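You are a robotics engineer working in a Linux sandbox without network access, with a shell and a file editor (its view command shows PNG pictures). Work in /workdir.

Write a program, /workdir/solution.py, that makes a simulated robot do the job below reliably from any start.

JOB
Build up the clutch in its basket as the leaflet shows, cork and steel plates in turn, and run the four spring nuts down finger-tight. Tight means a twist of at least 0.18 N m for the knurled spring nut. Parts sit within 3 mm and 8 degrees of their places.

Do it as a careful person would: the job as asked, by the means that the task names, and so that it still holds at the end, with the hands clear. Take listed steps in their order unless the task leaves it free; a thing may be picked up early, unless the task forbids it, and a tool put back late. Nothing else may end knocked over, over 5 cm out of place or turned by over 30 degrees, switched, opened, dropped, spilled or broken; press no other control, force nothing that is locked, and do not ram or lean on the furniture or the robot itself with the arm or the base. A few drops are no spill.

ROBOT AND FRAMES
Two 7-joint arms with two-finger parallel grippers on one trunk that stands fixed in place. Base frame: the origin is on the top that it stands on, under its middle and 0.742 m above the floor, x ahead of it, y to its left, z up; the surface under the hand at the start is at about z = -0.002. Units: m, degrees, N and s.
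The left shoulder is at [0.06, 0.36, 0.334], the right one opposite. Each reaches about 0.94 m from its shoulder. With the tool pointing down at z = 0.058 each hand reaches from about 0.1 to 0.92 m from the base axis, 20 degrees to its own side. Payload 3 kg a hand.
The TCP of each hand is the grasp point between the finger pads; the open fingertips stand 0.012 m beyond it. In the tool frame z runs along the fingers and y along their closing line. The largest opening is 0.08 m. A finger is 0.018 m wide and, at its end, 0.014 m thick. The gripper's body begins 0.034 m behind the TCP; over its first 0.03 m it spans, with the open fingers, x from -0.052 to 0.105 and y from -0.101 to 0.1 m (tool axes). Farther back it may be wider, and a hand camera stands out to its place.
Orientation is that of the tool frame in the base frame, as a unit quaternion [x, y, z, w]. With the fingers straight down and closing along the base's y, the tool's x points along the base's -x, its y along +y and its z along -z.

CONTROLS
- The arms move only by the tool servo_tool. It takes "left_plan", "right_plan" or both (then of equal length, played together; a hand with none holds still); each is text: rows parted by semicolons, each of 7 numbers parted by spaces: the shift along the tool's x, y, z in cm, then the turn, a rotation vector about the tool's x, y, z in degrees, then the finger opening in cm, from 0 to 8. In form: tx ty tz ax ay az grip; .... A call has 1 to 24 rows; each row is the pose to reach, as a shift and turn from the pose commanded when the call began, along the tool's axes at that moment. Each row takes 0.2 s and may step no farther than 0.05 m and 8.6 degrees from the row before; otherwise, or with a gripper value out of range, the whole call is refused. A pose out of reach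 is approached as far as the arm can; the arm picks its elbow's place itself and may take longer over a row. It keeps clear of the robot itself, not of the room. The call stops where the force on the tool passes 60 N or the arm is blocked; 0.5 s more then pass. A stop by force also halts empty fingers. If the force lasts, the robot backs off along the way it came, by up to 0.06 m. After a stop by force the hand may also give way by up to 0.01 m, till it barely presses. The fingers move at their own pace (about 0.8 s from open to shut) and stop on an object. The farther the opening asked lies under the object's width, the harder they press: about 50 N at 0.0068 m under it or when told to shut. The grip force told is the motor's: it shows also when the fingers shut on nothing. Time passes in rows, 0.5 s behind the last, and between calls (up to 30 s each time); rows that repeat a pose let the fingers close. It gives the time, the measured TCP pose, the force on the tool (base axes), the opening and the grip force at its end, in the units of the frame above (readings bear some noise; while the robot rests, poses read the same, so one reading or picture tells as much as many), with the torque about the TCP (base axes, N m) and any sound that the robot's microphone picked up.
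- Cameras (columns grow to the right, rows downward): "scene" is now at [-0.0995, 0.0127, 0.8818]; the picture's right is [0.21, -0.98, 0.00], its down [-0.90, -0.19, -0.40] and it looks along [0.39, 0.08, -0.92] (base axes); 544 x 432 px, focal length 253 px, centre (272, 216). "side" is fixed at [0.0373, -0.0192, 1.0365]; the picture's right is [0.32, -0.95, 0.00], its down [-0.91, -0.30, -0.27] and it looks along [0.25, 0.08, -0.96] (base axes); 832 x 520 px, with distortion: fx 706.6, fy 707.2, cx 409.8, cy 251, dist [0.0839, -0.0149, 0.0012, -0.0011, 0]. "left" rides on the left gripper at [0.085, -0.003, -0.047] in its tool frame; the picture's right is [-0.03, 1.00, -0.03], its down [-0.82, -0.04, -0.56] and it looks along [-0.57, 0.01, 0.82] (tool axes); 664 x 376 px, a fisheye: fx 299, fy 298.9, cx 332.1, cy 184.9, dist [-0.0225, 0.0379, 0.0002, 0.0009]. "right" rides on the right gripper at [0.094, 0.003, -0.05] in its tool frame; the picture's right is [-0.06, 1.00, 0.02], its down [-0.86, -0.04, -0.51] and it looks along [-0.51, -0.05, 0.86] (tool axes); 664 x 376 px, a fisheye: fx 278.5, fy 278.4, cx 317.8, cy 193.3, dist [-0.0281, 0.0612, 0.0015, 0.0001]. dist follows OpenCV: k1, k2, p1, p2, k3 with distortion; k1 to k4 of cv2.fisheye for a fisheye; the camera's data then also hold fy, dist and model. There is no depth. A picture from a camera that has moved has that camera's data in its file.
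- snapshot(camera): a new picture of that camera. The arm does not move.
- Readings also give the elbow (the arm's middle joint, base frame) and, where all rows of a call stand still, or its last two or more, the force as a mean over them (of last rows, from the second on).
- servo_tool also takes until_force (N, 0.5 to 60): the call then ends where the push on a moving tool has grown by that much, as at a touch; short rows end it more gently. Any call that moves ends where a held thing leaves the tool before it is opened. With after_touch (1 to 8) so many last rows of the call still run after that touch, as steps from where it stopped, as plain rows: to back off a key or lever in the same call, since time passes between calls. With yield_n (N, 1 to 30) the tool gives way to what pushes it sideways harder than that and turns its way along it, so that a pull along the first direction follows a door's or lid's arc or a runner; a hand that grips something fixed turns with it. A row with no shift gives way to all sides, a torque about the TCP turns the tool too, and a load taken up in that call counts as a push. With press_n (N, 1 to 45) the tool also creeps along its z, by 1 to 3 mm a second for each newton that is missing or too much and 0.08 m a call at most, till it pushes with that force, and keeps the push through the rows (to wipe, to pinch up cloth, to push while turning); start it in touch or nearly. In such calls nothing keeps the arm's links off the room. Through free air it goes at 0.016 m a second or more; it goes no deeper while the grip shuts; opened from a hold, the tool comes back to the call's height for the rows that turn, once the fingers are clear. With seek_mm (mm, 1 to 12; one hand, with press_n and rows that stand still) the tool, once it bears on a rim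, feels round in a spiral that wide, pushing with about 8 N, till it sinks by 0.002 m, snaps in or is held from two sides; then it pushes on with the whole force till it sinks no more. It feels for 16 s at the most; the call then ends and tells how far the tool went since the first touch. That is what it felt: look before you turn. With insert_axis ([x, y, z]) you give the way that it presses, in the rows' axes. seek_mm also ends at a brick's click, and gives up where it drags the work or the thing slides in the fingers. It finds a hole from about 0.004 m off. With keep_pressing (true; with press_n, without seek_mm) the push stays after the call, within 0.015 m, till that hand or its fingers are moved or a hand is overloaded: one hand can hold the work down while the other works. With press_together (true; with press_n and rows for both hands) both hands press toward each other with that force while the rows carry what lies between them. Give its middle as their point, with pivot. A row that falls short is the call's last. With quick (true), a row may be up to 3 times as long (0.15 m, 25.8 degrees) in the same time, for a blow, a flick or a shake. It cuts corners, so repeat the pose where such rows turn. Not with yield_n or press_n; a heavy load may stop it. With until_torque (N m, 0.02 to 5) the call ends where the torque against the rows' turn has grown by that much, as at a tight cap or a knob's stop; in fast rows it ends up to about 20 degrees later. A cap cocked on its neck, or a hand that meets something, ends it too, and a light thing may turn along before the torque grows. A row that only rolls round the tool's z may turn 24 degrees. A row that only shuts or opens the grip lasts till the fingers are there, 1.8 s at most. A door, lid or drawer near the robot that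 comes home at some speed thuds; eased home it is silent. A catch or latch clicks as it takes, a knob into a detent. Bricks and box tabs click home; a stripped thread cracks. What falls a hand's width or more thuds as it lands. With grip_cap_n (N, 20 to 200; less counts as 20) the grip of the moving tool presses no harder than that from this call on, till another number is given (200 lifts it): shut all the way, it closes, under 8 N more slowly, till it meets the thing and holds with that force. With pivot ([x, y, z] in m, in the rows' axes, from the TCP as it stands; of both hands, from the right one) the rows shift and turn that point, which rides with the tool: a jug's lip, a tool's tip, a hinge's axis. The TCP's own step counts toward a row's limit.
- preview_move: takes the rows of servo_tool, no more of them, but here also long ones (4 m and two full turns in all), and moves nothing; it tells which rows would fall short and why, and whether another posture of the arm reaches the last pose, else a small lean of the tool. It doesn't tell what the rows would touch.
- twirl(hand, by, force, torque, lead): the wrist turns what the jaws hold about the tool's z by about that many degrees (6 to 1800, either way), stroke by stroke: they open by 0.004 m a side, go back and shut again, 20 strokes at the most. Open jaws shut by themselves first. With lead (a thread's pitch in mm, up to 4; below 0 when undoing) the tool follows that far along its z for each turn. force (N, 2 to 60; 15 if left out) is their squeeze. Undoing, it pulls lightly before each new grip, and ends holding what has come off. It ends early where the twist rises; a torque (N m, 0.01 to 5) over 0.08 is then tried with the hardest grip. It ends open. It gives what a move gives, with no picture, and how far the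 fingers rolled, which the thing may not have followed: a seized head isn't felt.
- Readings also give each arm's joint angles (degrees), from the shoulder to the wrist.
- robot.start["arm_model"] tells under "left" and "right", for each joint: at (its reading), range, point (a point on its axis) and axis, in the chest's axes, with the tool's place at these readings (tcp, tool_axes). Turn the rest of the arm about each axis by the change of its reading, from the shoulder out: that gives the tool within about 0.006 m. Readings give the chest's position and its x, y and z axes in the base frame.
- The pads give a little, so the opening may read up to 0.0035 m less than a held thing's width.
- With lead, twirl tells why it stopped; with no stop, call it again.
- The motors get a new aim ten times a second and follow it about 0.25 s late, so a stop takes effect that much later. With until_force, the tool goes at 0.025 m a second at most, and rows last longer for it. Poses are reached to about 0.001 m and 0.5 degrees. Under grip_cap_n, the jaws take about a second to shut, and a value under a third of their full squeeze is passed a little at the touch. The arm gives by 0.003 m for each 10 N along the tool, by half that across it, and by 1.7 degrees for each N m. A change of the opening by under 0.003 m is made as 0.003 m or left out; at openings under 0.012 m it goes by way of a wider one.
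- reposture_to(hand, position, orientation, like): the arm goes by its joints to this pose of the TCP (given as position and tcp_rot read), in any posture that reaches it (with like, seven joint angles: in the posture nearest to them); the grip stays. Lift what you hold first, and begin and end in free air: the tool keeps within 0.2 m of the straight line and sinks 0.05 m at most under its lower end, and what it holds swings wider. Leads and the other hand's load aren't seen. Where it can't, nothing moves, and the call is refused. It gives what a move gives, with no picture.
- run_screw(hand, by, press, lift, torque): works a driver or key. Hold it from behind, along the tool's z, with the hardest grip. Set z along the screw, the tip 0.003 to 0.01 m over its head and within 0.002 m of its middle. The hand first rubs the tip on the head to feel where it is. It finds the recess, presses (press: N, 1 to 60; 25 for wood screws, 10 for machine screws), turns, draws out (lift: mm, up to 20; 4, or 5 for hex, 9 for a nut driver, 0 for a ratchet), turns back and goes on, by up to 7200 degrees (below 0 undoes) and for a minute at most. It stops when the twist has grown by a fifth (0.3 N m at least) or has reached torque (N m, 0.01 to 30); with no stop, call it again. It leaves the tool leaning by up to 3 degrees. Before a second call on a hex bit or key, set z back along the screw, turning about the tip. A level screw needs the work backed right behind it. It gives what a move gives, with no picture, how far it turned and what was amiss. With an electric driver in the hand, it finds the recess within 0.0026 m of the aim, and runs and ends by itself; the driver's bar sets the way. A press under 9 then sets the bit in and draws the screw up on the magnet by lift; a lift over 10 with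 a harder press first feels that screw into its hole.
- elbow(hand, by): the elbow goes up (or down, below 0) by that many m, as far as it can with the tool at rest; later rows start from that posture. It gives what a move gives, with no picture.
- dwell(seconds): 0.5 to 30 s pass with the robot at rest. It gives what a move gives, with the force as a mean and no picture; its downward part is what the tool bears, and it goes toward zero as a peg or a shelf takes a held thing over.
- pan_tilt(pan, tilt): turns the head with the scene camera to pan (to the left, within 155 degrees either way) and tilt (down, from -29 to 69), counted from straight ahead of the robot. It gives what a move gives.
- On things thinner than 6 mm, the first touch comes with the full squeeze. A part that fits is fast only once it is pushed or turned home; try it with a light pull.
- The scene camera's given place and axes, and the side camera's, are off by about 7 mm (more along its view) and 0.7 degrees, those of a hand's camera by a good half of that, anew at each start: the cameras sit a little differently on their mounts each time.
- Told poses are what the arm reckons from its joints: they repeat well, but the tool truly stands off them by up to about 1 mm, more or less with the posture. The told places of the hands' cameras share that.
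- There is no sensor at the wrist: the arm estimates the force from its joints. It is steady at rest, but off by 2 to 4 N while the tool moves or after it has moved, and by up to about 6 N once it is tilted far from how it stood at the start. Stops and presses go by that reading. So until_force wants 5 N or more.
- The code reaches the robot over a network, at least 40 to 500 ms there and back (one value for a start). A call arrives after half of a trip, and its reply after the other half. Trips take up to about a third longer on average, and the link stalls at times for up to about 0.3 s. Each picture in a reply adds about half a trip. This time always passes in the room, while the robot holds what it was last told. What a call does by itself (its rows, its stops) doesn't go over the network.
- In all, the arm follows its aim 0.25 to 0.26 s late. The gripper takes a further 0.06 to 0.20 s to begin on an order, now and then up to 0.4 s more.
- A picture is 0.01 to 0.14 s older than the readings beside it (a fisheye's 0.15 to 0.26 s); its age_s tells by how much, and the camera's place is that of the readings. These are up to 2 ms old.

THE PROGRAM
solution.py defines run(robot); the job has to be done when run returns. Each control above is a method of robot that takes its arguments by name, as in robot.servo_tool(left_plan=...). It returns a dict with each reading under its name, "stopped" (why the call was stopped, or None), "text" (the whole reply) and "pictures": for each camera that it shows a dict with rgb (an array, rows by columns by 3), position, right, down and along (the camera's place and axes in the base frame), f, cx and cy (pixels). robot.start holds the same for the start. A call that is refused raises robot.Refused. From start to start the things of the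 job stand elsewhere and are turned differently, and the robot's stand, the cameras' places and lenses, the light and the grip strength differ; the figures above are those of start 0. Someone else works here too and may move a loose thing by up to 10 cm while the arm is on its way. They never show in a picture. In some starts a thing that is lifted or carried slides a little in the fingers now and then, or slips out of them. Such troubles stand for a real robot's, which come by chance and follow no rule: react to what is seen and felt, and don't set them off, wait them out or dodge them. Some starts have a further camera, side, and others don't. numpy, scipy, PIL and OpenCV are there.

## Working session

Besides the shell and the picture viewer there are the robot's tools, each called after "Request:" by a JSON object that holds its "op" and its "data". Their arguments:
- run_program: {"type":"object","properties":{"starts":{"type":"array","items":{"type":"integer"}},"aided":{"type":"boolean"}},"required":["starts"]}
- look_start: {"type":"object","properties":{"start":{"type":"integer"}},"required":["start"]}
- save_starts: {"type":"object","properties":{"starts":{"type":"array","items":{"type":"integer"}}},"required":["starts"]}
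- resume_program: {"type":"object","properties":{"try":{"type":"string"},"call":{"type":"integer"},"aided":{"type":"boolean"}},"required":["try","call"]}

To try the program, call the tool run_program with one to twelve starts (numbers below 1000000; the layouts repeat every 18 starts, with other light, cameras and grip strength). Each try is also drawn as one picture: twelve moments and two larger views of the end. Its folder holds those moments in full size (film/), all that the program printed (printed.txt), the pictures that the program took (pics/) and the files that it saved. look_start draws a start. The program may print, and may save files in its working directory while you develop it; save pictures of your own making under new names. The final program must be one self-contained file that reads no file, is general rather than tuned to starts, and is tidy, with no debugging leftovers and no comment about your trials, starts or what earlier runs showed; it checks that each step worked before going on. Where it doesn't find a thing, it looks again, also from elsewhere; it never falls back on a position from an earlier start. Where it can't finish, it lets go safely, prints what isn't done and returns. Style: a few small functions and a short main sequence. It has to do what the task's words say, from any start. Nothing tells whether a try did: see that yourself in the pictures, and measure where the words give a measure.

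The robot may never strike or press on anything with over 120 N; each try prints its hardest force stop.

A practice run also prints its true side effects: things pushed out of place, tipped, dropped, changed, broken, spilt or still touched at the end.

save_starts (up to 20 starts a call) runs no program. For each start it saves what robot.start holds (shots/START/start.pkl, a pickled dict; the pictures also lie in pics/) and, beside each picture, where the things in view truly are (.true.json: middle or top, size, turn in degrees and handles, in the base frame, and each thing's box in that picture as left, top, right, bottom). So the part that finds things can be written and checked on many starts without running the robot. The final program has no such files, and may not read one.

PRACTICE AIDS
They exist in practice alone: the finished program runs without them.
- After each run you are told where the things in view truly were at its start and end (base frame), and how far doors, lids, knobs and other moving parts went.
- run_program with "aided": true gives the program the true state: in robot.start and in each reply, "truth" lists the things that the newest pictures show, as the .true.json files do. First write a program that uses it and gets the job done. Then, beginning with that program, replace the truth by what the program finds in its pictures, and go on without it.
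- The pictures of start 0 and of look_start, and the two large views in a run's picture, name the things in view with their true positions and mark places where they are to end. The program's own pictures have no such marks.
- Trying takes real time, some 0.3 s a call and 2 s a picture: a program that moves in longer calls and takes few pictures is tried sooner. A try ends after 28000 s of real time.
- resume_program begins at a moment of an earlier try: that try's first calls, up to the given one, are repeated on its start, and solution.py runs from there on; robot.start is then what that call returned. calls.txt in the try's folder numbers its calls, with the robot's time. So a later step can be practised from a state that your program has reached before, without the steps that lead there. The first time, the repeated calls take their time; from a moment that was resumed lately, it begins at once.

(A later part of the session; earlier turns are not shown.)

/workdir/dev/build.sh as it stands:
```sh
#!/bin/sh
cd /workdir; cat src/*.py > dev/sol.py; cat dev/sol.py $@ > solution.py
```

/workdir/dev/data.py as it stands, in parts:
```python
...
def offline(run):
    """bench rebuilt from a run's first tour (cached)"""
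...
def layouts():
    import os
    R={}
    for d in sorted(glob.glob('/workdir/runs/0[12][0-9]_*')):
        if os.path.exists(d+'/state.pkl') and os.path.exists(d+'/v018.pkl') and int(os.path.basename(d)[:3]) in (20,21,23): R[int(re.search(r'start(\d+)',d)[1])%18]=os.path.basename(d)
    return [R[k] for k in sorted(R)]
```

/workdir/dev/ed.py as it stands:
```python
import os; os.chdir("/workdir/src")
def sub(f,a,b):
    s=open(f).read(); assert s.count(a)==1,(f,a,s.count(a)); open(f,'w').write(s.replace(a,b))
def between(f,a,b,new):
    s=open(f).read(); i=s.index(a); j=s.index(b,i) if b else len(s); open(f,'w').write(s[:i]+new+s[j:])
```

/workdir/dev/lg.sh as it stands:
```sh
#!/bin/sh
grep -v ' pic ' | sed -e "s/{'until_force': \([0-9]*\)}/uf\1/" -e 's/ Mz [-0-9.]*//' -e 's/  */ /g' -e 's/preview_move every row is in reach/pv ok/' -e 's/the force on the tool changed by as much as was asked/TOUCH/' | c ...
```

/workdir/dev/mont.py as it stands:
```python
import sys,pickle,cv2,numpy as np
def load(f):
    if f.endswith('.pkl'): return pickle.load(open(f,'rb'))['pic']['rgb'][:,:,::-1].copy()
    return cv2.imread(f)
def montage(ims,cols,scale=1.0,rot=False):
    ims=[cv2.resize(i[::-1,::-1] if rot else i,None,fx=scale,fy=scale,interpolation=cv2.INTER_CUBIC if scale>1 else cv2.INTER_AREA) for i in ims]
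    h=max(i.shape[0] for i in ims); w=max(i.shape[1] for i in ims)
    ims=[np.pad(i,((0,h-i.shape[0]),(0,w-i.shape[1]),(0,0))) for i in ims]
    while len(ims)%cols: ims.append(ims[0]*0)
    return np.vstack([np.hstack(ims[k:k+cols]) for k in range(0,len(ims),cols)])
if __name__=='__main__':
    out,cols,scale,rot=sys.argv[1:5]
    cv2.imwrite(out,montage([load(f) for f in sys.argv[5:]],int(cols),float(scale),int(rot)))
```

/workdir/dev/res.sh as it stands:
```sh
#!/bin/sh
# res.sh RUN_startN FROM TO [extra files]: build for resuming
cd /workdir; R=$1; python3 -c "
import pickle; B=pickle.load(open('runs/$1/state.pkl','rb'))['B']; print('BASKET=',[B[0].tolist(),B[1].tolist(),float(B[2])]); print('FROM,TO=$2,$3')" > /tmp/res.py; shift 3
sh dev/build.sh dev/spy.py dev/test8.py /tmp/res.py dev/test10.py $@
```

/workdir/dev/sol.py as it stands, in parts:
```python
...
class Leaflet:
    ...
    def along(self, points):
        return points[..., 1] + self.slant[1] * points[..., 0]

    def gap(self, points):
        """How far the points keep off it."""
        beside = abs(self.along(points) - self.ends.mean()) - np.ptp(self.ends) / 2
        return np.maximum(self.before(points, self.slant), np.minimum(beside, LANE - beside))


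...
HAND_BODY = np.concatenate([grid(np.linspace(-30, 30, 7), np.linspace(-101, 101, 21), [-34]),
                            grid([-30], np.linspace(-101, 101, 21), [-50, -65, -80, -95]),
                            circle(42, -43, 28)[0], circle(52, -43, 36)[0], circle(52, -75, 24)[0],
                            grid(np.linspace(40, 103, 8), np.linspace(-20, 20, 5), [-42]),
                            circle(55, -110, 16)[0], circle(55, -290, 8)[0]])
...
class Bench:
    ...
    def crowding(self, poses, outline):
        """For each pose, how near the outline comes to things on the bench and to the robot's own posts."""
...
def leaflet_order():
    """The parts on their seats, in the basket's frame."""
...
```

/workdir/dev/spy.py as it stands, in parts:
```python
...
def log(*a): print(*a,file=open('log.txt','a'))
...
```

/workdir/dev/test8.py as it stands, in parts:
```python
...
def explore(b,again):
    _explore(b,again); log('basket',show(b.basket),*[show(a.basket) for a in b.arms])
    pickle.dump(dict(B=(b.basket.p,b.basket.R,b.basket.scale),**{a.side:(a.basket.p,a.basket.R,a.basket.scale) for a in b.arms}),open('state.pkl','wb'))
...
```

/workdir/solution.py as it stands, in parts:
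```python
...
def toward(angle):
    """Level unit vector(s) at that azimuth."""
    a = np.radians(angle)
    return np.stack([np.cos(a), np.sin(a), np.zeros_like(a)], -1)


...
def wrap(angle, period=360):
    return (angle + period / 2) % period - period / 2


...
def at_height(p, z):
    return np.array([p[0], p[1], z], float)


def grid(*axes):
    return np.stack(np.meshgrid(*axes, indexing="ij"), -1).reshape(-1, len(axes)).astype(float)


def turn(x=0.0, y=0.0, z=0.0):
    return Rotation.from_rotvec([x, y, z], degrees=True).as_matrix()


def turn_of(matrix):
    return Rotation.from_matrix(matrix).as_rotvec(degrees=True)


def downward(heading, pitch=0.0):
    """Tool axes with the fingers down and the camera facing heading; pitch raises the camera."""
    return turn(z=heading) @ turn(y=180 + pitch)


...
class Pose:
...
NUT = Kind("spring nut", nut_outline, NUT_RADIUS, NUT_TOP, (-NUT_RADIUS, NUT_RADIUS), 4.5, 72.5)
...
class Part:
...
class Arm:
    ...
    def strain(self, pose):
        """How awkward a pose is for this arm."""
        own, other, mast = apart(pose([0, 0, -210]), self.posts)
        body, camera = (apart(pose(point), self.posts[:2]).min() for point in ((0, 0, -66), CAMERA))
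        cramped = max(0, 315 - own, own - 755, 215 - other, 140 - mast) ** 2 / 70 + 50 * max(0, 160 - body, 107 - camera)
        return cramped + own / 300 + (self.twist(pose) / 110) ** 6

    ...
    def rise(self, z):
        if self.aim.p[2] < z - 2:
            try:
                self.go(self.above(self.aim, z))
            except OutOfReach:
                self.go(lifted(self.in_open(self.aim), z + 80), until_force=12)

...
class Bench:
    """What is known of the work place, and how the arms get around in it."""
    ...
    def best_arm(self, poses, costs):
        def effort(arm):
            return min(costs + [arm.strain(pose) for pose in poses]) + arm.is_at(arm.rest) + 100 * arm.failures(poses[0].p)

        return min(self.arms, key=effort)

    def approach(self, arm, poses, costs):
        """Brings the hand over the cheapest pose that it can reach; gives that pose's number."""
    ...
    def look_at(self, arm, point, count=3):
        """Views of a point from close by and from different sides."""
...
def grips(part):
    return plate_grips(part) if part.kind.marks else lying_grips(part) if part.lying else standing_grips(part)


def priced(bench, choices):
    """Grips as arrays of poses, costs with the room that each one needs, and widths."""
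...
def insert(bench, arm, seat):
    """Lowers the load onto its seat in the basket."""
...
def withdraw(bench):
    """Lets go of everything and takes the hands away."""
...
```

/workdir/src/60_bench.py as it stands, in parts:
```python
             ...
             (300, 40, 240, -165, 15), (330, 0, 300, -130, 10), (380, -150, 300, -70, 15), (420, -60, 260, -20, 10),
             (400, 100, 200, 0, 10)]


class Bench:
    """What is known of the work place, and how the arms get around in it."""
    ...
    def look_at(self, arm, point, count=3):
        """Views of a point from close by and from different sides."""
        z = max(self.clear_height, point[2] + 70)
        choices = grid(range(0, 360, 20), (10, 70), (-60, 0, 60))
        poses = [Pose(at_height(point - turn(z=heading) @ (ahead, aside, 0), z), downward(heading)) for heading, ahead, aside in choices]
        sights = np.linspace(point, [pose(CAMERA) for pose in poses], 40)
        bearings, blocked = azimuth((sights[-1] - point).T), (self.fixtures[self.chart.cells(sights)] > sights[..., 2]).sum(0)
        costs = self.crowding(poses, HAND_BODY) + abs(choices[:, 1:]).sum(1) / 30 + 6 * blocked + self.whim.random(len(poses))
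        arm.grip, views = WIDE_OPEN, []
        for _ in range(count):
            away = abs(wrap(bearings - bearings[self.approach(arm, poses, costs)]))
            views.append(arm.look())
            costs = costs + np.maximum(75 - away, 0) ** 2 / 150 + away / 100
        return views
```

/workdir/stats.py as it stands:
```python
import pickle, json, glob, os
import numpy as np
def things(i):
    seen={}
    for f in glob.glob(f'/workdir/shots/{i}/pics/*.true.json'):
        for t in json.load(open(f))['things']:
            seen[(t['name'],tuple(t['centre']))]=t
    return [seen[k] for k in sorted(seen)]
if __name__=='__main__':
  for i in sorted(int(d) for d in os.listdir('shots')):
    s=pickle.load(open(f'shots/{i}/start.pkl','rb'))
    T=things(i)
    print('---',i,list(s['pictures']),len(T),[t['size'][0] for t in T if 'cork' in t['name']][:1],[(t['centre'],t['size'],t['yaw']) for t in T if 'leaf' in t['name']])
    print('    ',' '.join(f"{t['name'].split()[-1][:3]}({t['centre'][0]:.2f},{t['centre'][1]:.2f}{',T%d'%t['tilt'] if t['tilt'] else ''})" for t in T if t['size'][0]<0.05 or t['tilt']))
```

```bash
cd /workdir && python3 - <<'E'
import sys; sys.path.insert(0,'dev')
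from ed import *
sub('60_bench.py','''        choices = grid(range(0, 360, 20), (10, 70), (-60, 0, 60))
        poses = [Pose(at_height(point - turn(z=heading) @ (ahead, aside, 0), z), downward(heading)) for heading, ahead, aside in choices]
''','''        choices = np.array([(heading, *stance, aside) for heading in range(0, 360, 20) for stance in STANCES for aside in (-60, 0, 60)])
        poses = [Pose(at_height(point - turn(z=heading) @ (ahead, aside, 0), z), downward(heading, pitch))
                 for heading, ahead, pitch, aside in choices]
''')
sub('60_bench.py','''             (400, 100, 200, 0, 10)]
''','''             (400, 100, 200, 0, 10)]
# For a close look: how far ahead of the hand the thing is, and the hand's pitch.
STANCES = [(10, 0), (70, 0), (-85, 45)]
''')
sub('60_bench.py','''abs(choices[:, 1:]).sum(1) / 30 + 6 * blocked''','''abs(choices) @ (0, 1, 20, 1) / 30 + 6 * blocked''')
E
sed -n 535,556p runs/052_start252/calls.txt | tr '\n' ';'; python3 -c "
import pickle; print(pickle.load(open('runs/044_start216/state.pkl','rb'))['B'])
S=pickle.load(open('shots/233/start.pkl','rb')); print(S['arm_model']['right'])"; sh dev/res.sh 044_start216 10 11; echo "ATTEMPTS=4" >> solution.py
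```

```text
535 1022.2 s snapshot;536 1022.6 s preview_move;537 1026.6 s servo_tool;538 1026.8 s snapshot;539 1027.1 s preview_move;540 1030.5 s servo_tool;541 1030.7 s snapshot;542 1031.0 s preview_move;543 1036.5 s servo_tool;544 1039.7 s servo_tool;545 1039.9 s snapshot;546 1040.1 s preview_move;547 1043.6 s servo_tool;548 1043.8 s snapshot;549 1045.1 s servo_tool;550 1048.4 s servo_tool;551 1050.8 s reposture_to;552 1051.1 s snapshot;553 1052.0 s servo_tool;554 1055.3 s servo_tool;555 1055.5 s snapshot;556 1056.4 s servo_tool;(array([246.00647489,  72.00477566,  -1.19540836]), array([[-9.99953373e-01, -9.65671032e-03,  8.99668805e-14],
       [ 9.65671032e-03, -9.99953373e-01,  1.12776863e-13],
       [ 8.88736322e-14,  1.13640388e-13,  1.00000000e+00]]), np.float64(1.0063729653429365))
{'at': [9.89, -8.72, 6.4, 122.68, 1.06, 65.98, 15.78], 'range': [[-164.0, 164.0], [-99.0, 99.0], [-164.0, 164.0], [6.0, 174.0], [-164.0, 164.0], [-33.0, 179.0], [-209.0, 119.0]], 'point': [[0.06, -0.36, 0.0], [0.06, -0.36, 0.0], [0.0128, -0.3682, 0.3124], [0.091, -0.3452, 0.3248], [0.4605, -0.2392, 0.2439], [0.4605, -0.2392, 0.2439], [0.5452, -0.2153, 0.1369]], 'axis': [[0.0, 0.0, 1.0], [-0.1717, 0.9852, 0.0], [-0.1494, -0.026, 0.9884], [-0.2792, 0.9601, -0.0169], [0.879, 0.2485, -0.4069], [-0.272, 0.9623, 0.0], [0.0002, 0.0, -1.0]], 'slides': [False, False, False, False, False, False, False], 'tcp': [0.5452, -0.2153, 0.0369], 'tool_axes': [[-1.0, -0.0001, -0.0002], [-0.0001, 1.0, 0.0], [0.0002, 0.0, -1.0]]}
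```

Request:
{"op": "resume_program", "data": {"try": "052_start252", "call": 550, "aided": true}}

```text
start 252: the program ran to its end; ended at 1365 s after 169 calls; force stops 0; side effects: none; picture: runs/053_start252/film.png
truly, at the start (base frame, m): cork-lined plate middle [0.244, 0.252, 0.019], turned -91.0 degrees; toothed steel plate middle [0.251, -0.239, 0.018], turned -81.0 degrees; cork-lined plate middle [0.251, 0.387, 0.019], turned -85.0 degrees; toothed steel plate middle [0.362, -0.244, 0.018], turned -106.0 degrees; cork-lined plate middle [0.385, 0.37, 0.019], turned -89.0 degrees; pressure plate middle [0.376, 0.251, 0.025], turned -94.0 degrees; brass thrust button middle [0.424, 0.056, 0.008], turned 25.0 degrees; clutch spring middle [0.315, 0.118, 0.008], turned 43.0 degrees; clutch spring middle [0.165, 0.083, 0.008], turned 96.0 degrees; clutch spring middle [0.407, -0.006, 0.008], turned 95.0 degrees; clutch spring middle [0.228, -0.325, 0.008], turned -78.0 degrees; knurled spring nut middle [0.386, 0.147, 0.004], turned 120.0 degrees; knurled spring nut middle [0.131, -0.2, 0.004], turned 5.0 degrees; knurled spring nut middle [0.439, 0.12, 0.004], turned 47.0 degrees; knurled spring nut middle [0.373, -0.075, 0.018], turned -105.0 degrees; clutch pack leaflet middle [0.572, 0.084, 0.138], turned -91.0 degrees
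truly, at the end (base frame, m): cork-lined plate middle [0.247, 0.072, 0.026], turned -136.0 degrees; toothed steel plate middle [0.246, 0.071, 0.029], turned -31.0 degrees; cork-lined plate middle [0.246, 0.072, 0.031], turned -1.0 degrees; toothed steel plate middle [0.246, 0.072, 0.034], turned -61.0 degrees; cork-lined plate middle [0.246, 0.072, 0.036], turned -91.0 degrees; pressure plate middle [0.245, 0.071, 0.046], turned 179.0 degrees; brass thrust button middle [0.245, 0.071, 0.054], turned -6.0 degrees; clutch spring middle [0.274, 0.071, 0.052], turned 103.0 degrees; clutch spring middle [0.218, 0.073, 0.052], turned 141.0 degrees; clutch spring middle [0.246, 0.043, 0.052], turned 34.0 degrees; clutch spring middle [0.247, 0.1, 0.052], turned -14.0 degrees; knurled spring nut middle [0.386, 0.147, 0.004], turned 120.0 degrees; knurled spring nut middle [0.131, -0.2, 0.004], turned 5.0 degrees; knurled spring nut middle [0.439, 0.12, 0.004], turned 47.0 degrees; knurled spring nut middle [0.373, -0.075, 0.018], turned -105.0 degrees
```

```bash
cd /workdir; sed -n '/=====/,$p' runs/053_start252/log.txt | sed -e "s/{'until_force': \([0-9]*\)}/uf\1/" -e 's/ Mz [-0-9.]*//' -e 's/  */ /g' -e 's/preview_move every row is in reach/pv ok/' | cut -c1-170 | head -48
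```

```text
===== 10 spring
 #92 t1218 servo l [235.8 76.4 189.9] h-20.1 [0.04 0.23] F [-1.4, -1.5, -0.6] w80.1 0.0 [ 63 -23 -5 167 -3 37 40] 
 #93 t1223 servo l [379.2 275.7 629.6] h-44.9 [-0.04 -0.11] F [-2.1, -0.1, -0.4] w80.1 0.1 [ 59 -38 -24 105 -16 110 -11] 
 #94 t1225 repos l [379.8 274.9 630. ] h-45.2 [-0.04 -0.11] F [-1.7, -0.8, 1.8] w80.1 0.0 [ 15 -32 0 105 0 107 -30] 
 #95 pv ok
 #96 t1231 servo r [ 279.9 -238.3 115.9] h0.1 [-0.04 45.03] F [2.4, 2.7, -0.1] w79.8 0.0 [ 8 3 12 154 14 67 9] 
 #97 t1233 servo r [ 253.7 -390.2 115.3] h-0.0 [-0.1 45.03] F [2.1, 1.2, 2.9] w79.8 0.0 [ -5 -3 -1 162 -4 66 -2] 
 #98 pic 27 right
 #99 pv ok
 #100 t1239 servo r [ 227.8 -476.2 115.4] h-20.3 [-0.28 45.1 ] F [1.5, 2.4, 1.9] w79.8 0.0 [-17 -2 -12 161 -7 66 -4] 
 #101 pic 28 right
 #102 pv ok
 #103 t1245 servo r [ 244.6 -299.2 114.8] h20.1 [-0.03 44.79] F [0.1, 1.5, 1.3] w79.8 0.0 [ 8 -3 11 162 0 65 -1] 
 #104 pic 29 right
 fit spring_outline 3 [ 0.09 -0.03 0.11] [-0. 0. 0.13] 0.80
 LOOK pic 29 sprin [ 169 -390 12] t0 s19.6 -> sprin [ 168 -394 8] t0 s34.4 [('spring', array([-0.38, 1.01, -0.12]), 0)]
 #105 pv ok
 #106 t1251 servo r [ 246.4 -418.7 115.7] h-19.8 [-0.09 57.93] F [1.5, 1.7, 2.4] w79.8 0.0 [-11 7 -8 154 2 77 0] 
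 #107 t1255 servo r uf12 [ 173.3 -396. 54.5] h-19.8 [ 0.32 58.12] F [3.3, -1.2, 2.5] w24.8 0.0 [-10 14 -7 165 3 60 -2] 
 #108 pic 30 right
 fit spring_outline 1 [0.14 0.63 0. ] [-0. 0. 0.] 0.63
 #109 t1257 servo r uf12 [ 174.1 -396.2 38.5] h-19.7 [ 0.08 57.8 ] F [0.4, 0.5, 2.9] w24.8 0.1 [-11 18 -7 164 4 56 -2] 
 #110 t1259 servo r uf7 [ 174.1 -396.2 24.5] h-19.7 [ 0.05 57.65] F [1.5, -0.6, 3.5] w24.8 0.2 [-11 22 -6 162 5 54 -3] 
 #111 t1261 servo r {'grip_cap_n': 30} [ 174.2 -396.2 24.6] h-19.7 [ 0.05 57.65] F [1.4, -0.5, 3.7] w14.3 29.0 [-11 22 -6 162 5 54 -3] 
 GRIP sprin [ 168 -394 8] t0 s34.4 w14.3 [-19.1 0.12 19.46] h-11.0 ax[48.41 -0.06] s1.006
 #112 t1263 servo r uf20 [ 174.5 -396.3 49.4] h-19.7 [ 0.05 57.65] F [2.2, 0.4, -2.4] w14.3 29.2 [-10 15 -7 164 4 58 -2] 
 #113 t1265 servo r [ 246.2 -419. 117.1] h-19.8 [ 0.12 57.74] F [-1.4, 0.8, -0.2] w14.3 29.4 [-10 7 -8 154 2 77 0] 
 #114 pv ok
 #115 t1267 servo r [ 245.8 -419.7 155.4] h-19.9 [ 0.03 57.81] F [0.1, 0.0, -1.9] w14.3 28.5 [-10 0 -8 154 1 84 1] 
 #116 t1273 servo r [330.8 -12.4 155.2] h37.9 [-0.12 57.47] F [0.0, -4.0, 0.2] w14.3 28.8 [ 28 34 22 104 1 100 15] 
 #117 t1274 servo r [351.1 70.1 155.1] h70.1 [-0.03 57.99] F [0.4, -3.5, -0.6] w14.3 28.9 [ 42 49 25 79 -21 115 1] 
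 #118 t1277 servo r uf12 [351. 69.5 115.3] h70.5 [-0.14 57.61] F [0.7, -2.7, 0.4] w14.3 29.2 [ 42 52 24 80 -22 111 1] 
 #119 t1280 servo r uf12 [350.6 70.2 39.7] h70.4 [-0.18 57.5 ] F [1.4, -3.6, 0.4] w14.3 28.7 [ 43 60 24 76 -24 106 2] 
 #120 t1281 servo r [350.6 70.1 39.4] h70.4 [-0.18 57.5 ] F [1.4, -3.8, 0.3] w14.3 28.7 [ 43 60 24 76 -24 106 2] 
 #121 t1282 servo r [349.4 70. 39.5] h70.3 [ 0.25 57.65] F [1.6, -4.6, 0.1] w14.3 29.0 [ 43 60 23 77 -24 106 3] 
 #122 t1283 servo r [351. 70.1 39.6] h70.1 [ 0.24 57.57] F [0.8, -4.1, 0.3] w14.3 29.1 [ 43 61 23 76 -24 106 3] 
 #123 t1284 servo r [349.9 69.9 39.5] h70.1 [ 0.24 57.57] F [0.7, -3.8, 0.0] w14.3 28.8 [ 43 60 23 76 -24 106 3] 
 #124 t1287 servo r uf7 [349.9 70.1 24.8] h70.3 [ 0.25 57.65] F [-0.7, -3.2, 2.1] w14.3 28.7 [ 43 62 23 75 -25 105 3] the force on the tool changed by as much as was aske
 #125 t1288 servo r [349.9 70.1 24.7] h70.3 [ 0.25 57.65] F [-0.5, -3.1, 1.5] w22.4 0.1 [ 43 62 23 75 -25 105 3] 
 #126 t1290 servo r [350.1 69.3 115.2] h70.1 [ 0.2 57.54] F [0.0, -3.8, -1.4] w22.4 0.1 [ 42 52 25 80 -22 111 2] 
 #127 pv ok
 #128 t1294 servo r [346.3 53.9 115.7] h80.0 [-0.09 -0.07] F [-0.3, 0.2, 0.0] w80.1 0.0 [ 18 18 36 136 -20 31 -10] 
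 #129 pic 31 right
 #130 t1295 servo r [346. 54.3 190.1] h79.9 [-0.16 0.01] F [-0.8, 1.0, -1.0] w80.1 0.1 [ 13 6 42 136 -7 40 -20] 
 #131 t1297 servo r [320.4 -0. 230.1] h90.2 [-0.32 -0. ] F [0.7, 2.2, -2.6] w80.1 0.2 [ 14 -12 41 145 11 44 -44] 
 #132 t1299 repos r [320.4 -0.3 229.7] h90.2 [0.32 0. ] F [-1.9, 1.5, 2.6] w80.1 0.1 [ 52 -9 2 146 0 43 -36] 
 #133 pv ok
 #134 t1302 servo r [356.1 61.2 115.2] h160.0 [-0.13 -0.09] F [-0.6, 0.4, -0.2] w80.1 0.0 [ 49 16 6 134 -3 30 -103] 
```

```bash
cd /workdir && cat > dev/test14.py <<'E'

# reach coverage with imagined nuts: hovers only, nothing is touched
def _run(robot):
    b=Bench(robot); b.explore(False); Arm.look=lambda s:None
    pts=[np.array([60,-360,0])+r*toward(a) for r in (112,130) for a in (-45,-20,25,50,70,90,110)]
    pts+=[np.array([60,360,0])+r*toward(a) for r in (112,130) for a in (-20,-50,-80,-100)]
    pts+=[np.array([*p,0.]) for p in ((60,-70),(100,0),(85,-30),(80,50),(50,-110),(40,-150),(45,100),(70,-45),(60,70),(70,150),(100,-60),(35,-190),(590,-230),(610,-270))]
    mine=sorted(KEYS,key=lambda k:abs(k-robot.start['left_position'][0]))[0]
    for p in pts[KEYS.index(mine)::len(KEYS)]:
        part=Part(NUT,Pose(at_height(p,b.basket.p[2]),scale=b.basket.scale)); res=[]
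        for a in b.arms: a.unreached=[]
        for k in range(2):
            poses,costs,w=priced(b,grips(part)); arm=b.best_arm(poses,costs); stage='look'; log('=====',p,arm.side)
            try:
                b.look_at(arm,part.middle); stage='grip'; n=b.approach(arm,poses,costs); P=poses[n]
                res.append(f'{arm.side[0]} OK h{wrap(P.heading):.0f} lean{turn_of(downward(P.heading).T@P.R)[1]:.0f} c{costs[n]:.0f} s{arm.strain(P):.0f}'); break
            except Trouble as t: res.append(f'{arm.side[0]} no {stage} {str(t)[-12:]}'); arm.rise(b.clear_height)
        log('RESULT',p[:2].round(),res)
    withdraw(b)
E
python3 - <<'E'
import pickle
K=[pickle.load(open(f'/workdir/shots/{s}/start.pkl','rb'))['left_position'][0] for s in (40,48,51,55,58,71)]
print(K); open('/tmp/keys.py','w').write(f'KEYS={K}\n')
E
sh dev/build.sh dev/spy.py dev/test8.py /tmp/keys.py dev/test14.py
```

```text
[0.5413, 0.4981, 0.6632, 0.5349, 0.661, 0.5562]
```

Request:
{"op": "run_program", "data": {"starts": [40,48,51,55,58,71], "aided": true}}

```text
start 40: the program ran to its end; ended at 487 s after 310 calls; force stops 0; side effects: none; picture: runs/054_start40/film.png
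truly, at the start (base frame, m): cork-lined plate middle [0.301, 0.194, 0.017], turned -90.0 degrees; toothed steel plate middle [0.242, -0.297, 0.016], turned -92.0 degrees; cork-lined plate middle [0.305, 0.344, 0.017], turned -102.0 degrees; toothed steel plate middle [0.399, -0.316, 0.016], turned -109.0 degrees; cork-lined plate middle [0.445, 0.293, 0.017], turned -101.0 degrees; pressure plate middle [0.436, 0.174, 0.024], turned -101.0 degrees; brass thrust button middle [0.412, 0.026, 0.007], turned 7.0 degrees; clutch spring middle [0.243, -0.378, 0.007], turned -22.0 degrees; clutch spring middle [0.387, -0.242, 0.004], turned -6.0 degrees; clutch spring middle [0.287, -0.086, 0.007], turned -81.0 degrees; clutch spring middle [0.178, -0.049, 0.007], turned 180.0 degrees; knurled spring nut middle [0.163, -0.2, 0.002], turned -137.0 degrees; knurled spring nut middle [0.136, -0.16, 0.002], turned 74.0 degrees; knurled spring nut middle [0.155, 0.097, 0.002], turned 162.0 degrees; knurled spring nut middle [0.146, -0.003, 0.002], turned -6.0 degrees; clutch pack leaflet middle [0.604, -0.051, 0.135], turned -98.0 degrees
truly, at the end (base frame, m): cork-lined plate middle [0.301, 0.194, 0.017], turned -90.0 degrees; toothed steel plate middle [0.242, -0.297, 0.016], turned -92.0 degrees; cork-lined plate middle [0.305, 0.344, 0.017], turned -102.0 degrees; toothed steel plate middle [0.399, -0.316, 0.016], turned -109.0 degrees; cork-lined plate middle [0.445, 0.293, 0.017], turned -101.0 degrees; pressure plate middle [0.436, 0.174, 0.024], turned -101.0 degrees; brass thrust button middle [0.412, 0.026, 0.007], turned 7.0 degrees; clutch spring middle [0.243, -0.378, 0.007], turned -22.0 degrees; clutch spring middle [0.387, -0.242, 0.004], turned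 -6.0 degrees; clutch spring middle [0.287, -0.086, 0.007], turned -81.0 degrees; clutch spring middle [0.178, -0.049, 0.007], turned 180.0 degrees; knurled spring nut middle [0.163, -0.2, 0.002], turned -137.0 degrees; knurled spring nut middle [0.136, -0.16, 0.002], turned 74.0 degrees; knurled spring nut middle [0.155, 0.097, 0.002], turned 162.0 degrees; knurled spring nut middle [0.146, -0.003, 0.002], turned -6.0 degrees

start 48: the program ran to its end; ended at 469 s after 278 calls; force stops 0; side effects: none; picture: runs/054_start48/film.png
truly, at the start (base frame, m): cork-lined plate middle [0.271, 0.201, 0.019], turned -92.0 degrees; toothed steel plate middle [0.273, -0.274, 0.018], turned -75.0 degrees; cork-lined plate middle [0.312, 0.352, 0.019], turned -103.0 degrees; toothed steel plate middle [0.433, -0.28, 0.018], turned -90.0 degrees; cork-lined plate middle [0.438, 0.347, 0.019], turned -90.0 degrees; pressure plate middle [0.433, 0.199, 0.026], turned -86.0 degrees; brass thrust button middle [0.32, -0.118, 0.025], turned -131.0 degrees; clutch spring middle [0.193, 0.023, 0.009], turned -37.0 degrees; clutch spring middle [0.413, -0.114, 0.025], turned -99.0 degrees; clutch spring middle [0.225, 0.101, 0.006], turned 53.0 degrees; clutch spring middle [0.259, -0.041, 0.009], turned 168.0 degrees; knurled spring nut middle [0.445, -0.047, 0.004], turned -13.0 degrees; knurled spring nut middle [0.282, 0.11, 0.004], turned -9.0 degrees; knurled spring nut middle [0.433, -0.359, 0.004], turned -113.0 degrees; knurled spring nut middle [0.204, -0.044, 0.004], turned -114.0 degrees; clutch pack leaflet middle [0.614, -0.001, 0.126], turned -90.0 degrees
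truly, at the end (base frame, m): cork-lined plate middle [0.271, 0.201, 0.019], turned -92.0 degrees; toothed steel plate middle [0.273, -0.274, 0.018], turned -75.0 degrees; cork-lined plate middle [0.312, 0.352, 0.019], turned -103.0 degrees; toothed steel plate middle [0.433, -0.28, 0.018], turned -90.0 degrees; cork-lined plate middle [0.438, 0.347, 0.019], turned -90.0 degrees; pressure plate middle [0.433, 0.199, 0.026], turned -86.0 degrees; brass thrust button middle [0.32, -0.118, 0.025], turned -131.0 degrees; clutch spring middle [0.193, 0.023, 0.009], turned -37.0 degrees; clutch spring middle [0.413, -0.114, 0.025], turned -99.0 degrees; clutch spring middle [0.225, 0.101, 0.006], turned 53.0 degrees; clutch spring middle [0.259, -0.041, 0.009], turned 168.0 degrees; knurled spring nut middle [0.445, -0.047, 0.004], turned -13.0 degrees; knurled spring nut middle [0.282, 0.11, 0.004], turned -9.0 degrees; knurled spring nut middle [0.433, -0.359, 0.004], turned -113.0 degrees; knurled spring nut middle [0.204, -0.044, 0.004], turned -114.0 degrees

start 51: the program ran to its end; ended at 455 s after 202 calls; force stops 0; side effects: none; picture: runs/054_start51/film.png
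truly, at the start (base frame, m): cork-lined plate middle [0.273, 0.25, 0.016], turned -92.0 degrees; toothed steel plate middle [0.245, -0.231, 0.015], turned -89.0 degrees; cork-lined plate middle [0.282, 0.394, 0.016], turned -90.0 degrees; toothed steel plate middle [0.376, -0.244, 0.015], turned -100.0 degrees; cork-lined plate middle [0.414, 0.391, 0.016], turned -94.0 degrees; pressure plate middle [0.405, 0.243, 0.023], turned -87.0 degrees; brass thrust button middle [0.29, -0.149, 0.006], turned 131.0 degrees; clutch spring middle [0.293, 0.166, 0.003], turned 173.0 degrees; clutch spring middle [0.343, 0.119, 0.006], turned 33.0 degrees; clutch spring middle [0.144, -0.141, 0.006], turned 4.0 degrees; clutch spring middle [0.488, -0.233, 0.006], turned -55.0 degrees; knurled spring nut middle [0.156, 0.188, 0.001], turned 116.0 degrees; knurled spring nut middle [0.16, -0.025, 0.001], turned -37.0 degrees; knurled spring nut middle [0.284, -0.313, 0.001], turned 79.0 degrees; knurled spring nut middle [0.164, 0.06, 0.001], turned 63.0 degrees; clutch pack leaflet middle [0.586, 0.047, 0.126], turned -94.0 degrees
truly, at the end (base frame, m): cork-lined plate middle [0.273, 0.25, 0.016], turned -92.0 degrees; toothed steel plate middle [0.245, -0.231, 0.015], turned -89.0 degrees; cork-lined plate middle [0.282, 0.394, 0.016], turned -90.0 degrees; toothed steel plate middle [0.376, -0.244, 0.015], turned -100.0 degrees; cork-lined plate middle [0.414, 0.391, 0.016], turned -94.0 degrees; pressure plate middle [0.405, 0.243, 0.023], turned -87.0 degrees; brass thrust button middle [0.29, -0.149, 0.006], turned 131.0 degrees; clutch spring middle [0.293, 0.166, 0.003], turned 173.0 degrees; clutch spring middle [0.343, 0.119, 0.006], turned 33.0 degrees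; clutch spring middle [0.144, -0.141, 0.006], turned 4.0 degrees; clutch spring middle [0.488, -0.233, 0.006], turned -55.0 degrees; knurled spring nut middle [0.156, 0.188, 0.001], turned 116.0 degrees; knurled spring nut middle [0.16, -0.025, 0.001], turned -37.0 degrees; knurled spring nut middle [0.284, -0.313, 0.001], turned 79.0 degrees; knurled spring nut middle [0.164, 0.06, 0.001], turned 63.0 degrees

start 55: the program ran to its end; ended at 437 s after 243 calls; force stops 0; side effects: none; picture: runs/054_start55/film.png
truly, at the start (base frame, m): cork-lined plate middle [0.242, 0.199, 0.019], turned -83.0 degrees; toothed steel plate middle [0.275, -0.298, 0.018], turned -84.0 degrees; cork-lined plate middle [0.243, 0.337, 0.019], turned -96.0 degrees; toothed steel plate middle [0.429, -0.289, 0.018], turned -94.0 degrees; cork-lined plate middle [0.368, 0.335, 0.019], turned -87.0 degrees; pressure plate middle [0.385, 0.188, 0.026], turned -78.0 degrees; brass thrust button middle [0.438, -0.037, 0.009], turned 3.0 degrees; clutch spring middle [0.342, 0.043, 0.009], turned 75.0 degrees; clutch spring middle [0.396, 0.112, 0.009], turned -18.0 degrees; clutch spring middle [0.294, -0.146, 0.024], turned -11.0 degrees; clutch spring middle [0.154, -0.119, 0.009], turned 170.0 degrees; knurled spring nut middle [0.419, -0.019, 0.004], turned 53.0 degrees; knurled spring nut middle [0.331, -0.071, 0.004], turned -32.0 degrees; knurled spring nut middle [0.514, -0.233, 0.004], turned 133.0 degrees; knurled spring nut middle [0.22, -0.074, 0.004], turned 179.0 degrees; clutch pack leaflet middle [0.579, 0.094, 0.122], turned -87.0 degrees
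truly, at the end (base frame, m): cork-lined plate middle [0.242, 0.199, 0.019], turned -83.0 degrees; toothed steel plate middle [0.275, -0.298, 0.018], turned -84.0 degrees; cork-lined plate middle [0.243, 0.337, 0.019], turned -96.0 degrees; toothed steel plate middle [0.429, -0.289, 0.018], turned -94.0 degrees; cork-lined plate middle [0.368, 0.335, 0.019], turned -87.0 degrees; pressure plate middle [0.385, 0.188, 0.026], turned -78.0 degrees; brass thrust button middle [0.438, -0.037, 0.009], turned 3.0 degrees; clutch spring middle [0.342, 0.043, 0.009], turned 75.0 degrees; clutch spring middle [0.396, 0.112, 0.009], turned -18.0 degrees; clutch spring middle [0.294, -0.146, 0.024], turned -11.0 degrees; clutch spring middle [0.154, -0.119, 0.009], turned 170.0 degrees; knurled spring nut middle [0.419, -0.019, 0.004], turned 53.0 degrees; knurled spring nut middle [0.331, -0.071, 0.004], turned -32.0 degrees; knurled spring nut middle [0.514, -0.233, 0.004], turned 133.0 degrees; knurled spring nut middle [0.22, -0.074, 0.004], turned 179.0 degrees

start 58: the program ran to its end; ended at 493 s after 205 calls; force stops 0; side effects: none; picture: runs/054_start58/film.png
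truly, at the start (base frame, m): cork-lined plate middle [0.301, 0.194, 0.017], turned -90.0 degrees; toothed steel plate middle [0.242, -0.297, 0.016], turned -92.0 degrees; cork-lined plate middle [0.305, 0.344, 0.017], turned -102.0 degrees; toothed steel plate middle [0.399, -0.316, 0.016], turned -109.0 degrees; cork-lined plate middle [0.445, 0.293, 0.017], turned -101.0 degrees; pressure plate middle [0.436, 0.174, 0.024], turned -101.0 degrees; brass thrust button middle [0.412, 0.026, 0.007], turned 7.0 degrees; clutch spring middle [0.243, -0.377, 0.007], turned -22.0 degrees; clutch spring middle [0.389, -0.242, 0.004], turned -6.0 degrees; clutch spring middle [0.287, -0.086, 0.007], turned -81.0 degrees; clutch spring middle [0.178, -0.049, 0.007], turned 180.0 degrees; knurled spring nut middle [0.163, -0.2, 0.002], turned -137.0 degrees; knurled spring nut middle [0.136, -0.16, 0.002], turned 74.0 degrees; knurled spring nut middle [0.155, 0.097, 0.002], turned 162.0 degrees; knurled spring nut middle [0.146, -0.003, 0.002], turned -6.0 degrees; clutch pack leaflet middle [0.604, -0.051, 0.135], turned -98.0 degrees
truly, at the end (base frame, m): cork-lined plate middle [0.301, 0.194, 0.017], turned -90.0 degrees; toothed steel plate middle [0.242, -0.297, 0.016], turned -92.0 degrees; cork-lined plate middle [0.305, 0.344, 0.017], turned -102.0 degrees; toothed steel plate middle [0.399, -0.316, 0.016], turned -109.0 degrees; cork-lined plate middle [0.445, 0.293, 0.017], turned -101.0 degrees; pressure plate middle [0.436, 0.174, 0.024], turned -101.0 degrees; brass thrust button middle [0.412, 0.026, 0.007], turned 7.0 degrees; clutch spring middle [0.243, -0.377, 0.007], turned -22.0 degrees; clutch spring middle [0.389, -0.242, 0.004], turned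 -6.0 degrees; clutch spring middle [0.287, -0.086, 0.007], turned -81.0 degrees; clutch spring middle [0.178, -0.049, 0.007], turned 180.0 degrees; knurled spring nut middle [0.163, -0.2, 0.002], turned -137.0 degrees; knurled spring nut middle [0.136, -0.16, 0.002], turned 74.0 degrees; knurled spring nut middle [0.155, 0.097, 0.002], turned 162.0 degrees; knurled spring nut middle [0.146, -0.003, 0.002], turned -6.0 degrees

start 71: the program ran to its end; ended at 543 s after 275 calls; force stops 0; side effects: none; picture: runs/054_start71/film.png
truly, at the start (base frame, m): cork-lined plate middle [0.306, 0.24, 0.014], turned -80.0 degrees; toothed steel plate middle [0.267, -0.265, 0.013], turned -89.0 degrees; cork-lined plate middle [0.297, 0.368, 0.014], turned -94.0 degrees; toothed steel plate middle [0.385, -0.276, 0.013], turned -108.0 degrees; cork-lined plate middle [0.457, 0.354, 0.014], turned -88.0 degrees; pressure plate middle [0.435, 0.209, 0.021], turned -96.0 degrees; brass thrust button middle [0.363, 0.004, 0.004], turned -117.0 degrees; clutch spring middle [0.299, -0.187, 0.001], turned 176.0 degrees; clutch spring middle [0.211, 0.011, 0.004], turned 72.0 degrees; clutch spring middle [0.353, 0.08, 0.004], turned -85.0 degrees; clutch spring middle [0.411, 0.021, 0.004], turned -130.0 degrees; knurled spring nut middle [0.407, -0.356, -0.001], turned -167.0 degrees; knurled spring nut middle [0.179, 0.074, -0.001], turned -28.0 degrees; knurled spring nut middle [0.296, -0.038, -0.001], turned -18.0 degrees; knurled spring nut middle [0.229, -0.357, -0.001], turned 55.0 degrees; clutch pack leaflet middle [0.609, 0.038, 0.13], turned -96.0 degrees
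truly, at the end (base frame, m): cork-lined plate middle [0.306, 0.24, 0.014], turned -80.0 degrees; toothed steel plate middle [0.267, -0.265, 0.013], turned -89.0 degrees; cork-lined plate middle [0.297, 0.368, 0.014], turned -94.0 degrees; toothed steel plate middle [0.385, -0.276, 0.013], turned -108.0 degrees; cork-lined plate middle [0.457, 0.354, 0.014], turned -88.0 degrees; pressure plate middle [0.435, 0.209, 0.021], turned -96.0 degrees; brass thrust button middle [0.363, 0.004, 0.004], turned -117.0 degrees; clutch spring middle [0.299, -0.187, 0.001], turned 176.0 degrees; clutch spring middle [0.211, 0.011, 0.004], turned 72.0 degrees; clutch spring middle [0.353, 0.08, 0.004], turned -85.0 degrees; clutch spring middle [0.411, 0.021, 0.004], turned -130.0 degrees; knurled spring nut middle [0.407, -0.356, -0.001], turned -167.0 degrees; knurled spring nut middle [0.179, 0.074, -0.001], turned -28.0 degrees; knurled spring nut middle [0.296, -0.038, -0.001], turned -18.0 degrees; knurled spring nut middle [0.229, -0.357, -0.001], turned 55.0 degrees
```

```bash
cd /workdir && sh dev/build.sh; grep -h RESULT runs/054_*/log.txt | sort -k3 | cut -c1-160
```

```text
RESULT [100.   0.] ['l OK h-180 lean-18 c14 s1']
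RESULT [  16. -238.] ['l no grip measured one', 'l OK h-90 lean-25 c21 s2']
RESULT [  22. -255.] ['l no look ot get there', 'r no grip ot get there']
RESULT [  35. -190.] ['l OK h-50 lean-10 c13 s3']
RESULT [  40. -150.] ['l OK h-120 lean0 c6 s2']
RESULT [  50. -110.] ['l OK h130 lean-10 c12 s2']
RESULT [  60. -230.] ['l OK h-110 lean-25 c19 s2']
RESULT [  60. -248.] ['l OK h70 lean58 c100 s12']
RESULT [  98. -255.] ['l OK h80 lean55 c100 s8']
RESULT [100. -60.] ['l OK h160 lean-10 c11 s2']
RESULT [ 104. -238.] ['l OK h-110 lean-25 c17 s2']
RESULT [ 132. -274.] ['l OK h50 lean58 c147 s20']
RESULT [ 139. -439.] ['r OK h-50 lean58 c100 s6']
RESULT [ 144. -260.] ['l OK h-90 lean-25 c27 s2']
RESULT [ 152. -452.] ['r OK h-40 lean42 c29 s16']
RESULT [ 162. -313.] ['l OK h0 lean58 c161 s5']
RESULT [ 165. -398.] ['r OK h0 lean58 c101 s9']
RESULT [ 178. -305.] ['l OK h-170 lean-25 c85 s2']
RESULT [ 182. -404.] ['l OK h-160 lean-25 c22 s3']
RESULT [144. 260.] ['r OK h110 lean-25 c18 s2']
RESULT [132. 274.] ['r OK h-70 lean58 c154 s12']
RESULT [182. 316.] ['r OK h-170 lean-25 c78 s2']
RESULT [165. 322.] ['r OK h0 lean58 c215 s5']
RESULT [ 37. 232.] ['r OK h90 lean-25 c22 s2']
RESULT [ 41. 250.] ['r no grip ot get there', 'l OK h-80 lean58 c106 s42']
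RESULT [ 45. 100.] ['r OK h-130 lean-10 c12 s2']
RESULT [80. 50.] ['r OK h-160 lean-18 c14 s2']
RESULT [ 590. -230.] ['r no grip the tool got', 'r no grip the tool got']
RESULT [ 60. -70.] ['l OK h150 lean-18 c14 s2']
RESULT [ 610. -270.] ['r OK h60 lean0 c0 s2']
RESULT [ 70. -45.] ['l OK h150 lean-18 c15 s2']
RESULT [ 70. 150.] ['r OK h110 lean0 c4 s2']
RESULT [60. 70.] ['r OK h-150 lean-18 c14 s2']
RESULT [ 79. 250.] ['l OK h-70 lean58 c98 s7']
RESULT [ 83. 232.] ['r OK h110 lean-25 c17 s2']
RESULT [ 85. -30.] ['r OK h160 lean-18 c15 s1']
```

```bash
cd /workdir && for d in runs/054_*; do grep -H -B5 -A1 "^TROUBLE stopped" $d/log.txt | sed -e 's/runs.054_start//' -e 's/.log.txt//' | sh dev/lg.sh 230; done; cd dev; python3 - <<'E'
from data import *
import sol,subprocess
run=subprocess.getoutput("grep -l 'RESULT . 590' /workdir/runs/054_*/log.txt").split('/')[-2]
b=offline(run); print(run,b.leaflet.slant,b.leaflet.ends,b.leaflet.along(np.array([590,-230,0.])),b.leaflet.gap(np.array([590,-230,0.])))
E
```

```text
48- #190 preview_move left hand would fall short: row 14, 15, 16, 17, 18, 19 (row 14: the arm would meet the robot's body; short by 0.045 m and 0.0 degrees; no clear posture reaches the last pose from here)
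48- #191 t304 servo l [ 87.4 -167.1 162.1] h-179.9 [-0. 0.11] F [0.6, -1.6, -1.6] w79.9 0.0 [ 71 12 16 132 -5 37 -89] 
48- #192 t308 servo l [320.2 -0.4 228.1] h-89.9 [0.4 0.24] F [-1.1, -2.1, -1.8] w79.9 0.1 [ 49 -9 6 145 2 44 -37] 
48- #193 pv ok
48- #194 t312 servo l [ 100.5 -118.4 119.1] h-90.4 [ 0.24 -25.01] F [2.5, -1.1, -0.8] w79.9 0.1 [ 72 16 25 138 104 -8 -102] the arm was blocked (arm near the robot's body) 
48:TROUBLE stopped in row 13 (left hand): the arm was blocked (arm near the robot's body); the commanded pose is now the measured one
48-===== [ 15.54 -237.84 0. ] left
58- #185 t436 servo r [ 530.5 -143.7 114.6] h160.0 [-0.05 45.12] F [-2.3, -0.4, -2.6] w80.0 0.1 [ 34 16 -5 138 -100 32 -38] 
58- #186 pv ok
58- #187 t438 servo r [ 530.4 -144.4 265. ] h160.1 [ 0.03 45. ] F [-4.2, 0.1, -1.9] w80.0 0.1 [ 33 -6 -4 143 -75 34 -69] 
58- #188 t443 servo r [ 588.4 -236. 264.5] h70.1 [ 0.09 -25.06] F [-4.4, 1.5, 0.1] w79.9 0.1 [ 23 0 -13 133 35 40 -87] 
58- #189 t445 servo r uf12 [ 589.2 -235.7 264.7] h70.0 [ 1.08 -25.33] F [-4.1, 0.8, 2.5] w79.9 0.0 [ 23 0 -13 133 36 38 -87] TOUCH 
58:TROUBLE stopped in row 1 (right hand): TOUCH; the commanded pose now lies on the row's line, as far along as the tool got
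58-===== [ 590. -230. 0.] right
--
58- #199 t477 servo r [ 530. -144.4 114.5] h160.2 [-0.19 44.78] F [-3.5, -0.1, 0.8] w80.0 0.1 [ 32 16 -4 138 -100 32 -39] 
58- #200 pv ok
58- #201 t480 servo r [ 530.1 -144.9 264.2] h159.8 [-0.17 44.56] F [-3.3, -1.5, -0.9] w80.0 0.0 [ 32 -6 -3 143 -74 34 -70] 
58- #202 t485 servo r [ 588.4 -235.5 264.3] h70.0 [ -0.04 -25.11] F [-3.1, 0.4, -1.0] w80.0 0.1 [ 21 0 -12 133 35 40 -87] 
58- #203 t487 servo r uf12 [ 588.7 -235.3 263.7] h69.9 [ 1.03 -25.06] F [-4.2, 0.3, 2.0] w79.9 0.0 [ 21 0 -12 133 35 38 -87] TOUCH 
58:TROUBLE stopped in row 1 (right hand): TOUCH; the commanded pose now lies on the row's line, as far along as the tool got
58-RESULT [ 590. -230.] ['r no grip the tool got', 'r no grip the tool got']
054_start58 [507.73   0.14   0.59] [-187.58  253.12] -148.30350664632363 -39.273174574768575
```

```bash
cd /workdir && python3 - <<'E'
import sys; sys.path.insert(0,'dev')
from ed import *
sub('60_bench.py','''        costs = self.crowding(poses, HAND_BODY) + abs(choices) @ (0, 1, 20, 1) / 30 + 6 * blocked + self.whim.random(len(poses))
''','''        remoteness = abs(choices) @ (0, 1, 20, 1) / 30
        costs = self.crowding(poses, HAND_BODY) + remoteness + 6 * blocked + self.whim.random(len(poses))
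''')
E
sh dev/build.sh; cd dev; cat > t39.py <<'E'
from data import *
import sol
sol.Arm.look=lambda s:None
def approach(b,arm,poses,costs):
    n=np.argmin(costs+[arm.strain(p) for p in poses]); got.append(round(180-poses[n].tilt)); return n
sol.Bench.approach=approach; total=0
for run in layouts():
    b=offline(run)
    jobs=[(p.kind.name,b.best_arm(*sol.priced(b,list(sol.grips(p))[::1 if p.kind.marks else 7])[:2]),p.middle) for p in b.parts if p.score>8]
    jobs+=[('seat',a,b.basket(sol.at_height(g.pose.p,44))) for a in b.arms for g in sol.leaflet_order()[6:11]]
    for name,arm,p in jobs:
        got=[]; b.look_at(arm,p); total+=1
        if any(got): print(run,name,arm.side,p.round(),got)
print(total)
E
timeout 570 python3 t39.py
```

```text
451
```

```bash
cd /workdir && sh dev/build.sh && cmp solution.py dev/sol.py && cp solution.py dev/solution_055.py && rm -rf dev/src_055 && cp -r src dev/src_055 && tail -12 solution.py
```

```text
def run(robot):
    bench, goals = Bench(robot), leaflet_order()
    try:
        persist(bench.explore)
        for goal in goals:
            persist(install, bench, goal)
    except Trouble as trouble:
        print(f"Stopped: {trouble}. Not done: {', '.join(goal.kind.name for goal in goals[len(bench.seated):])}.")
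    finally:
        withdraw(bench)
```

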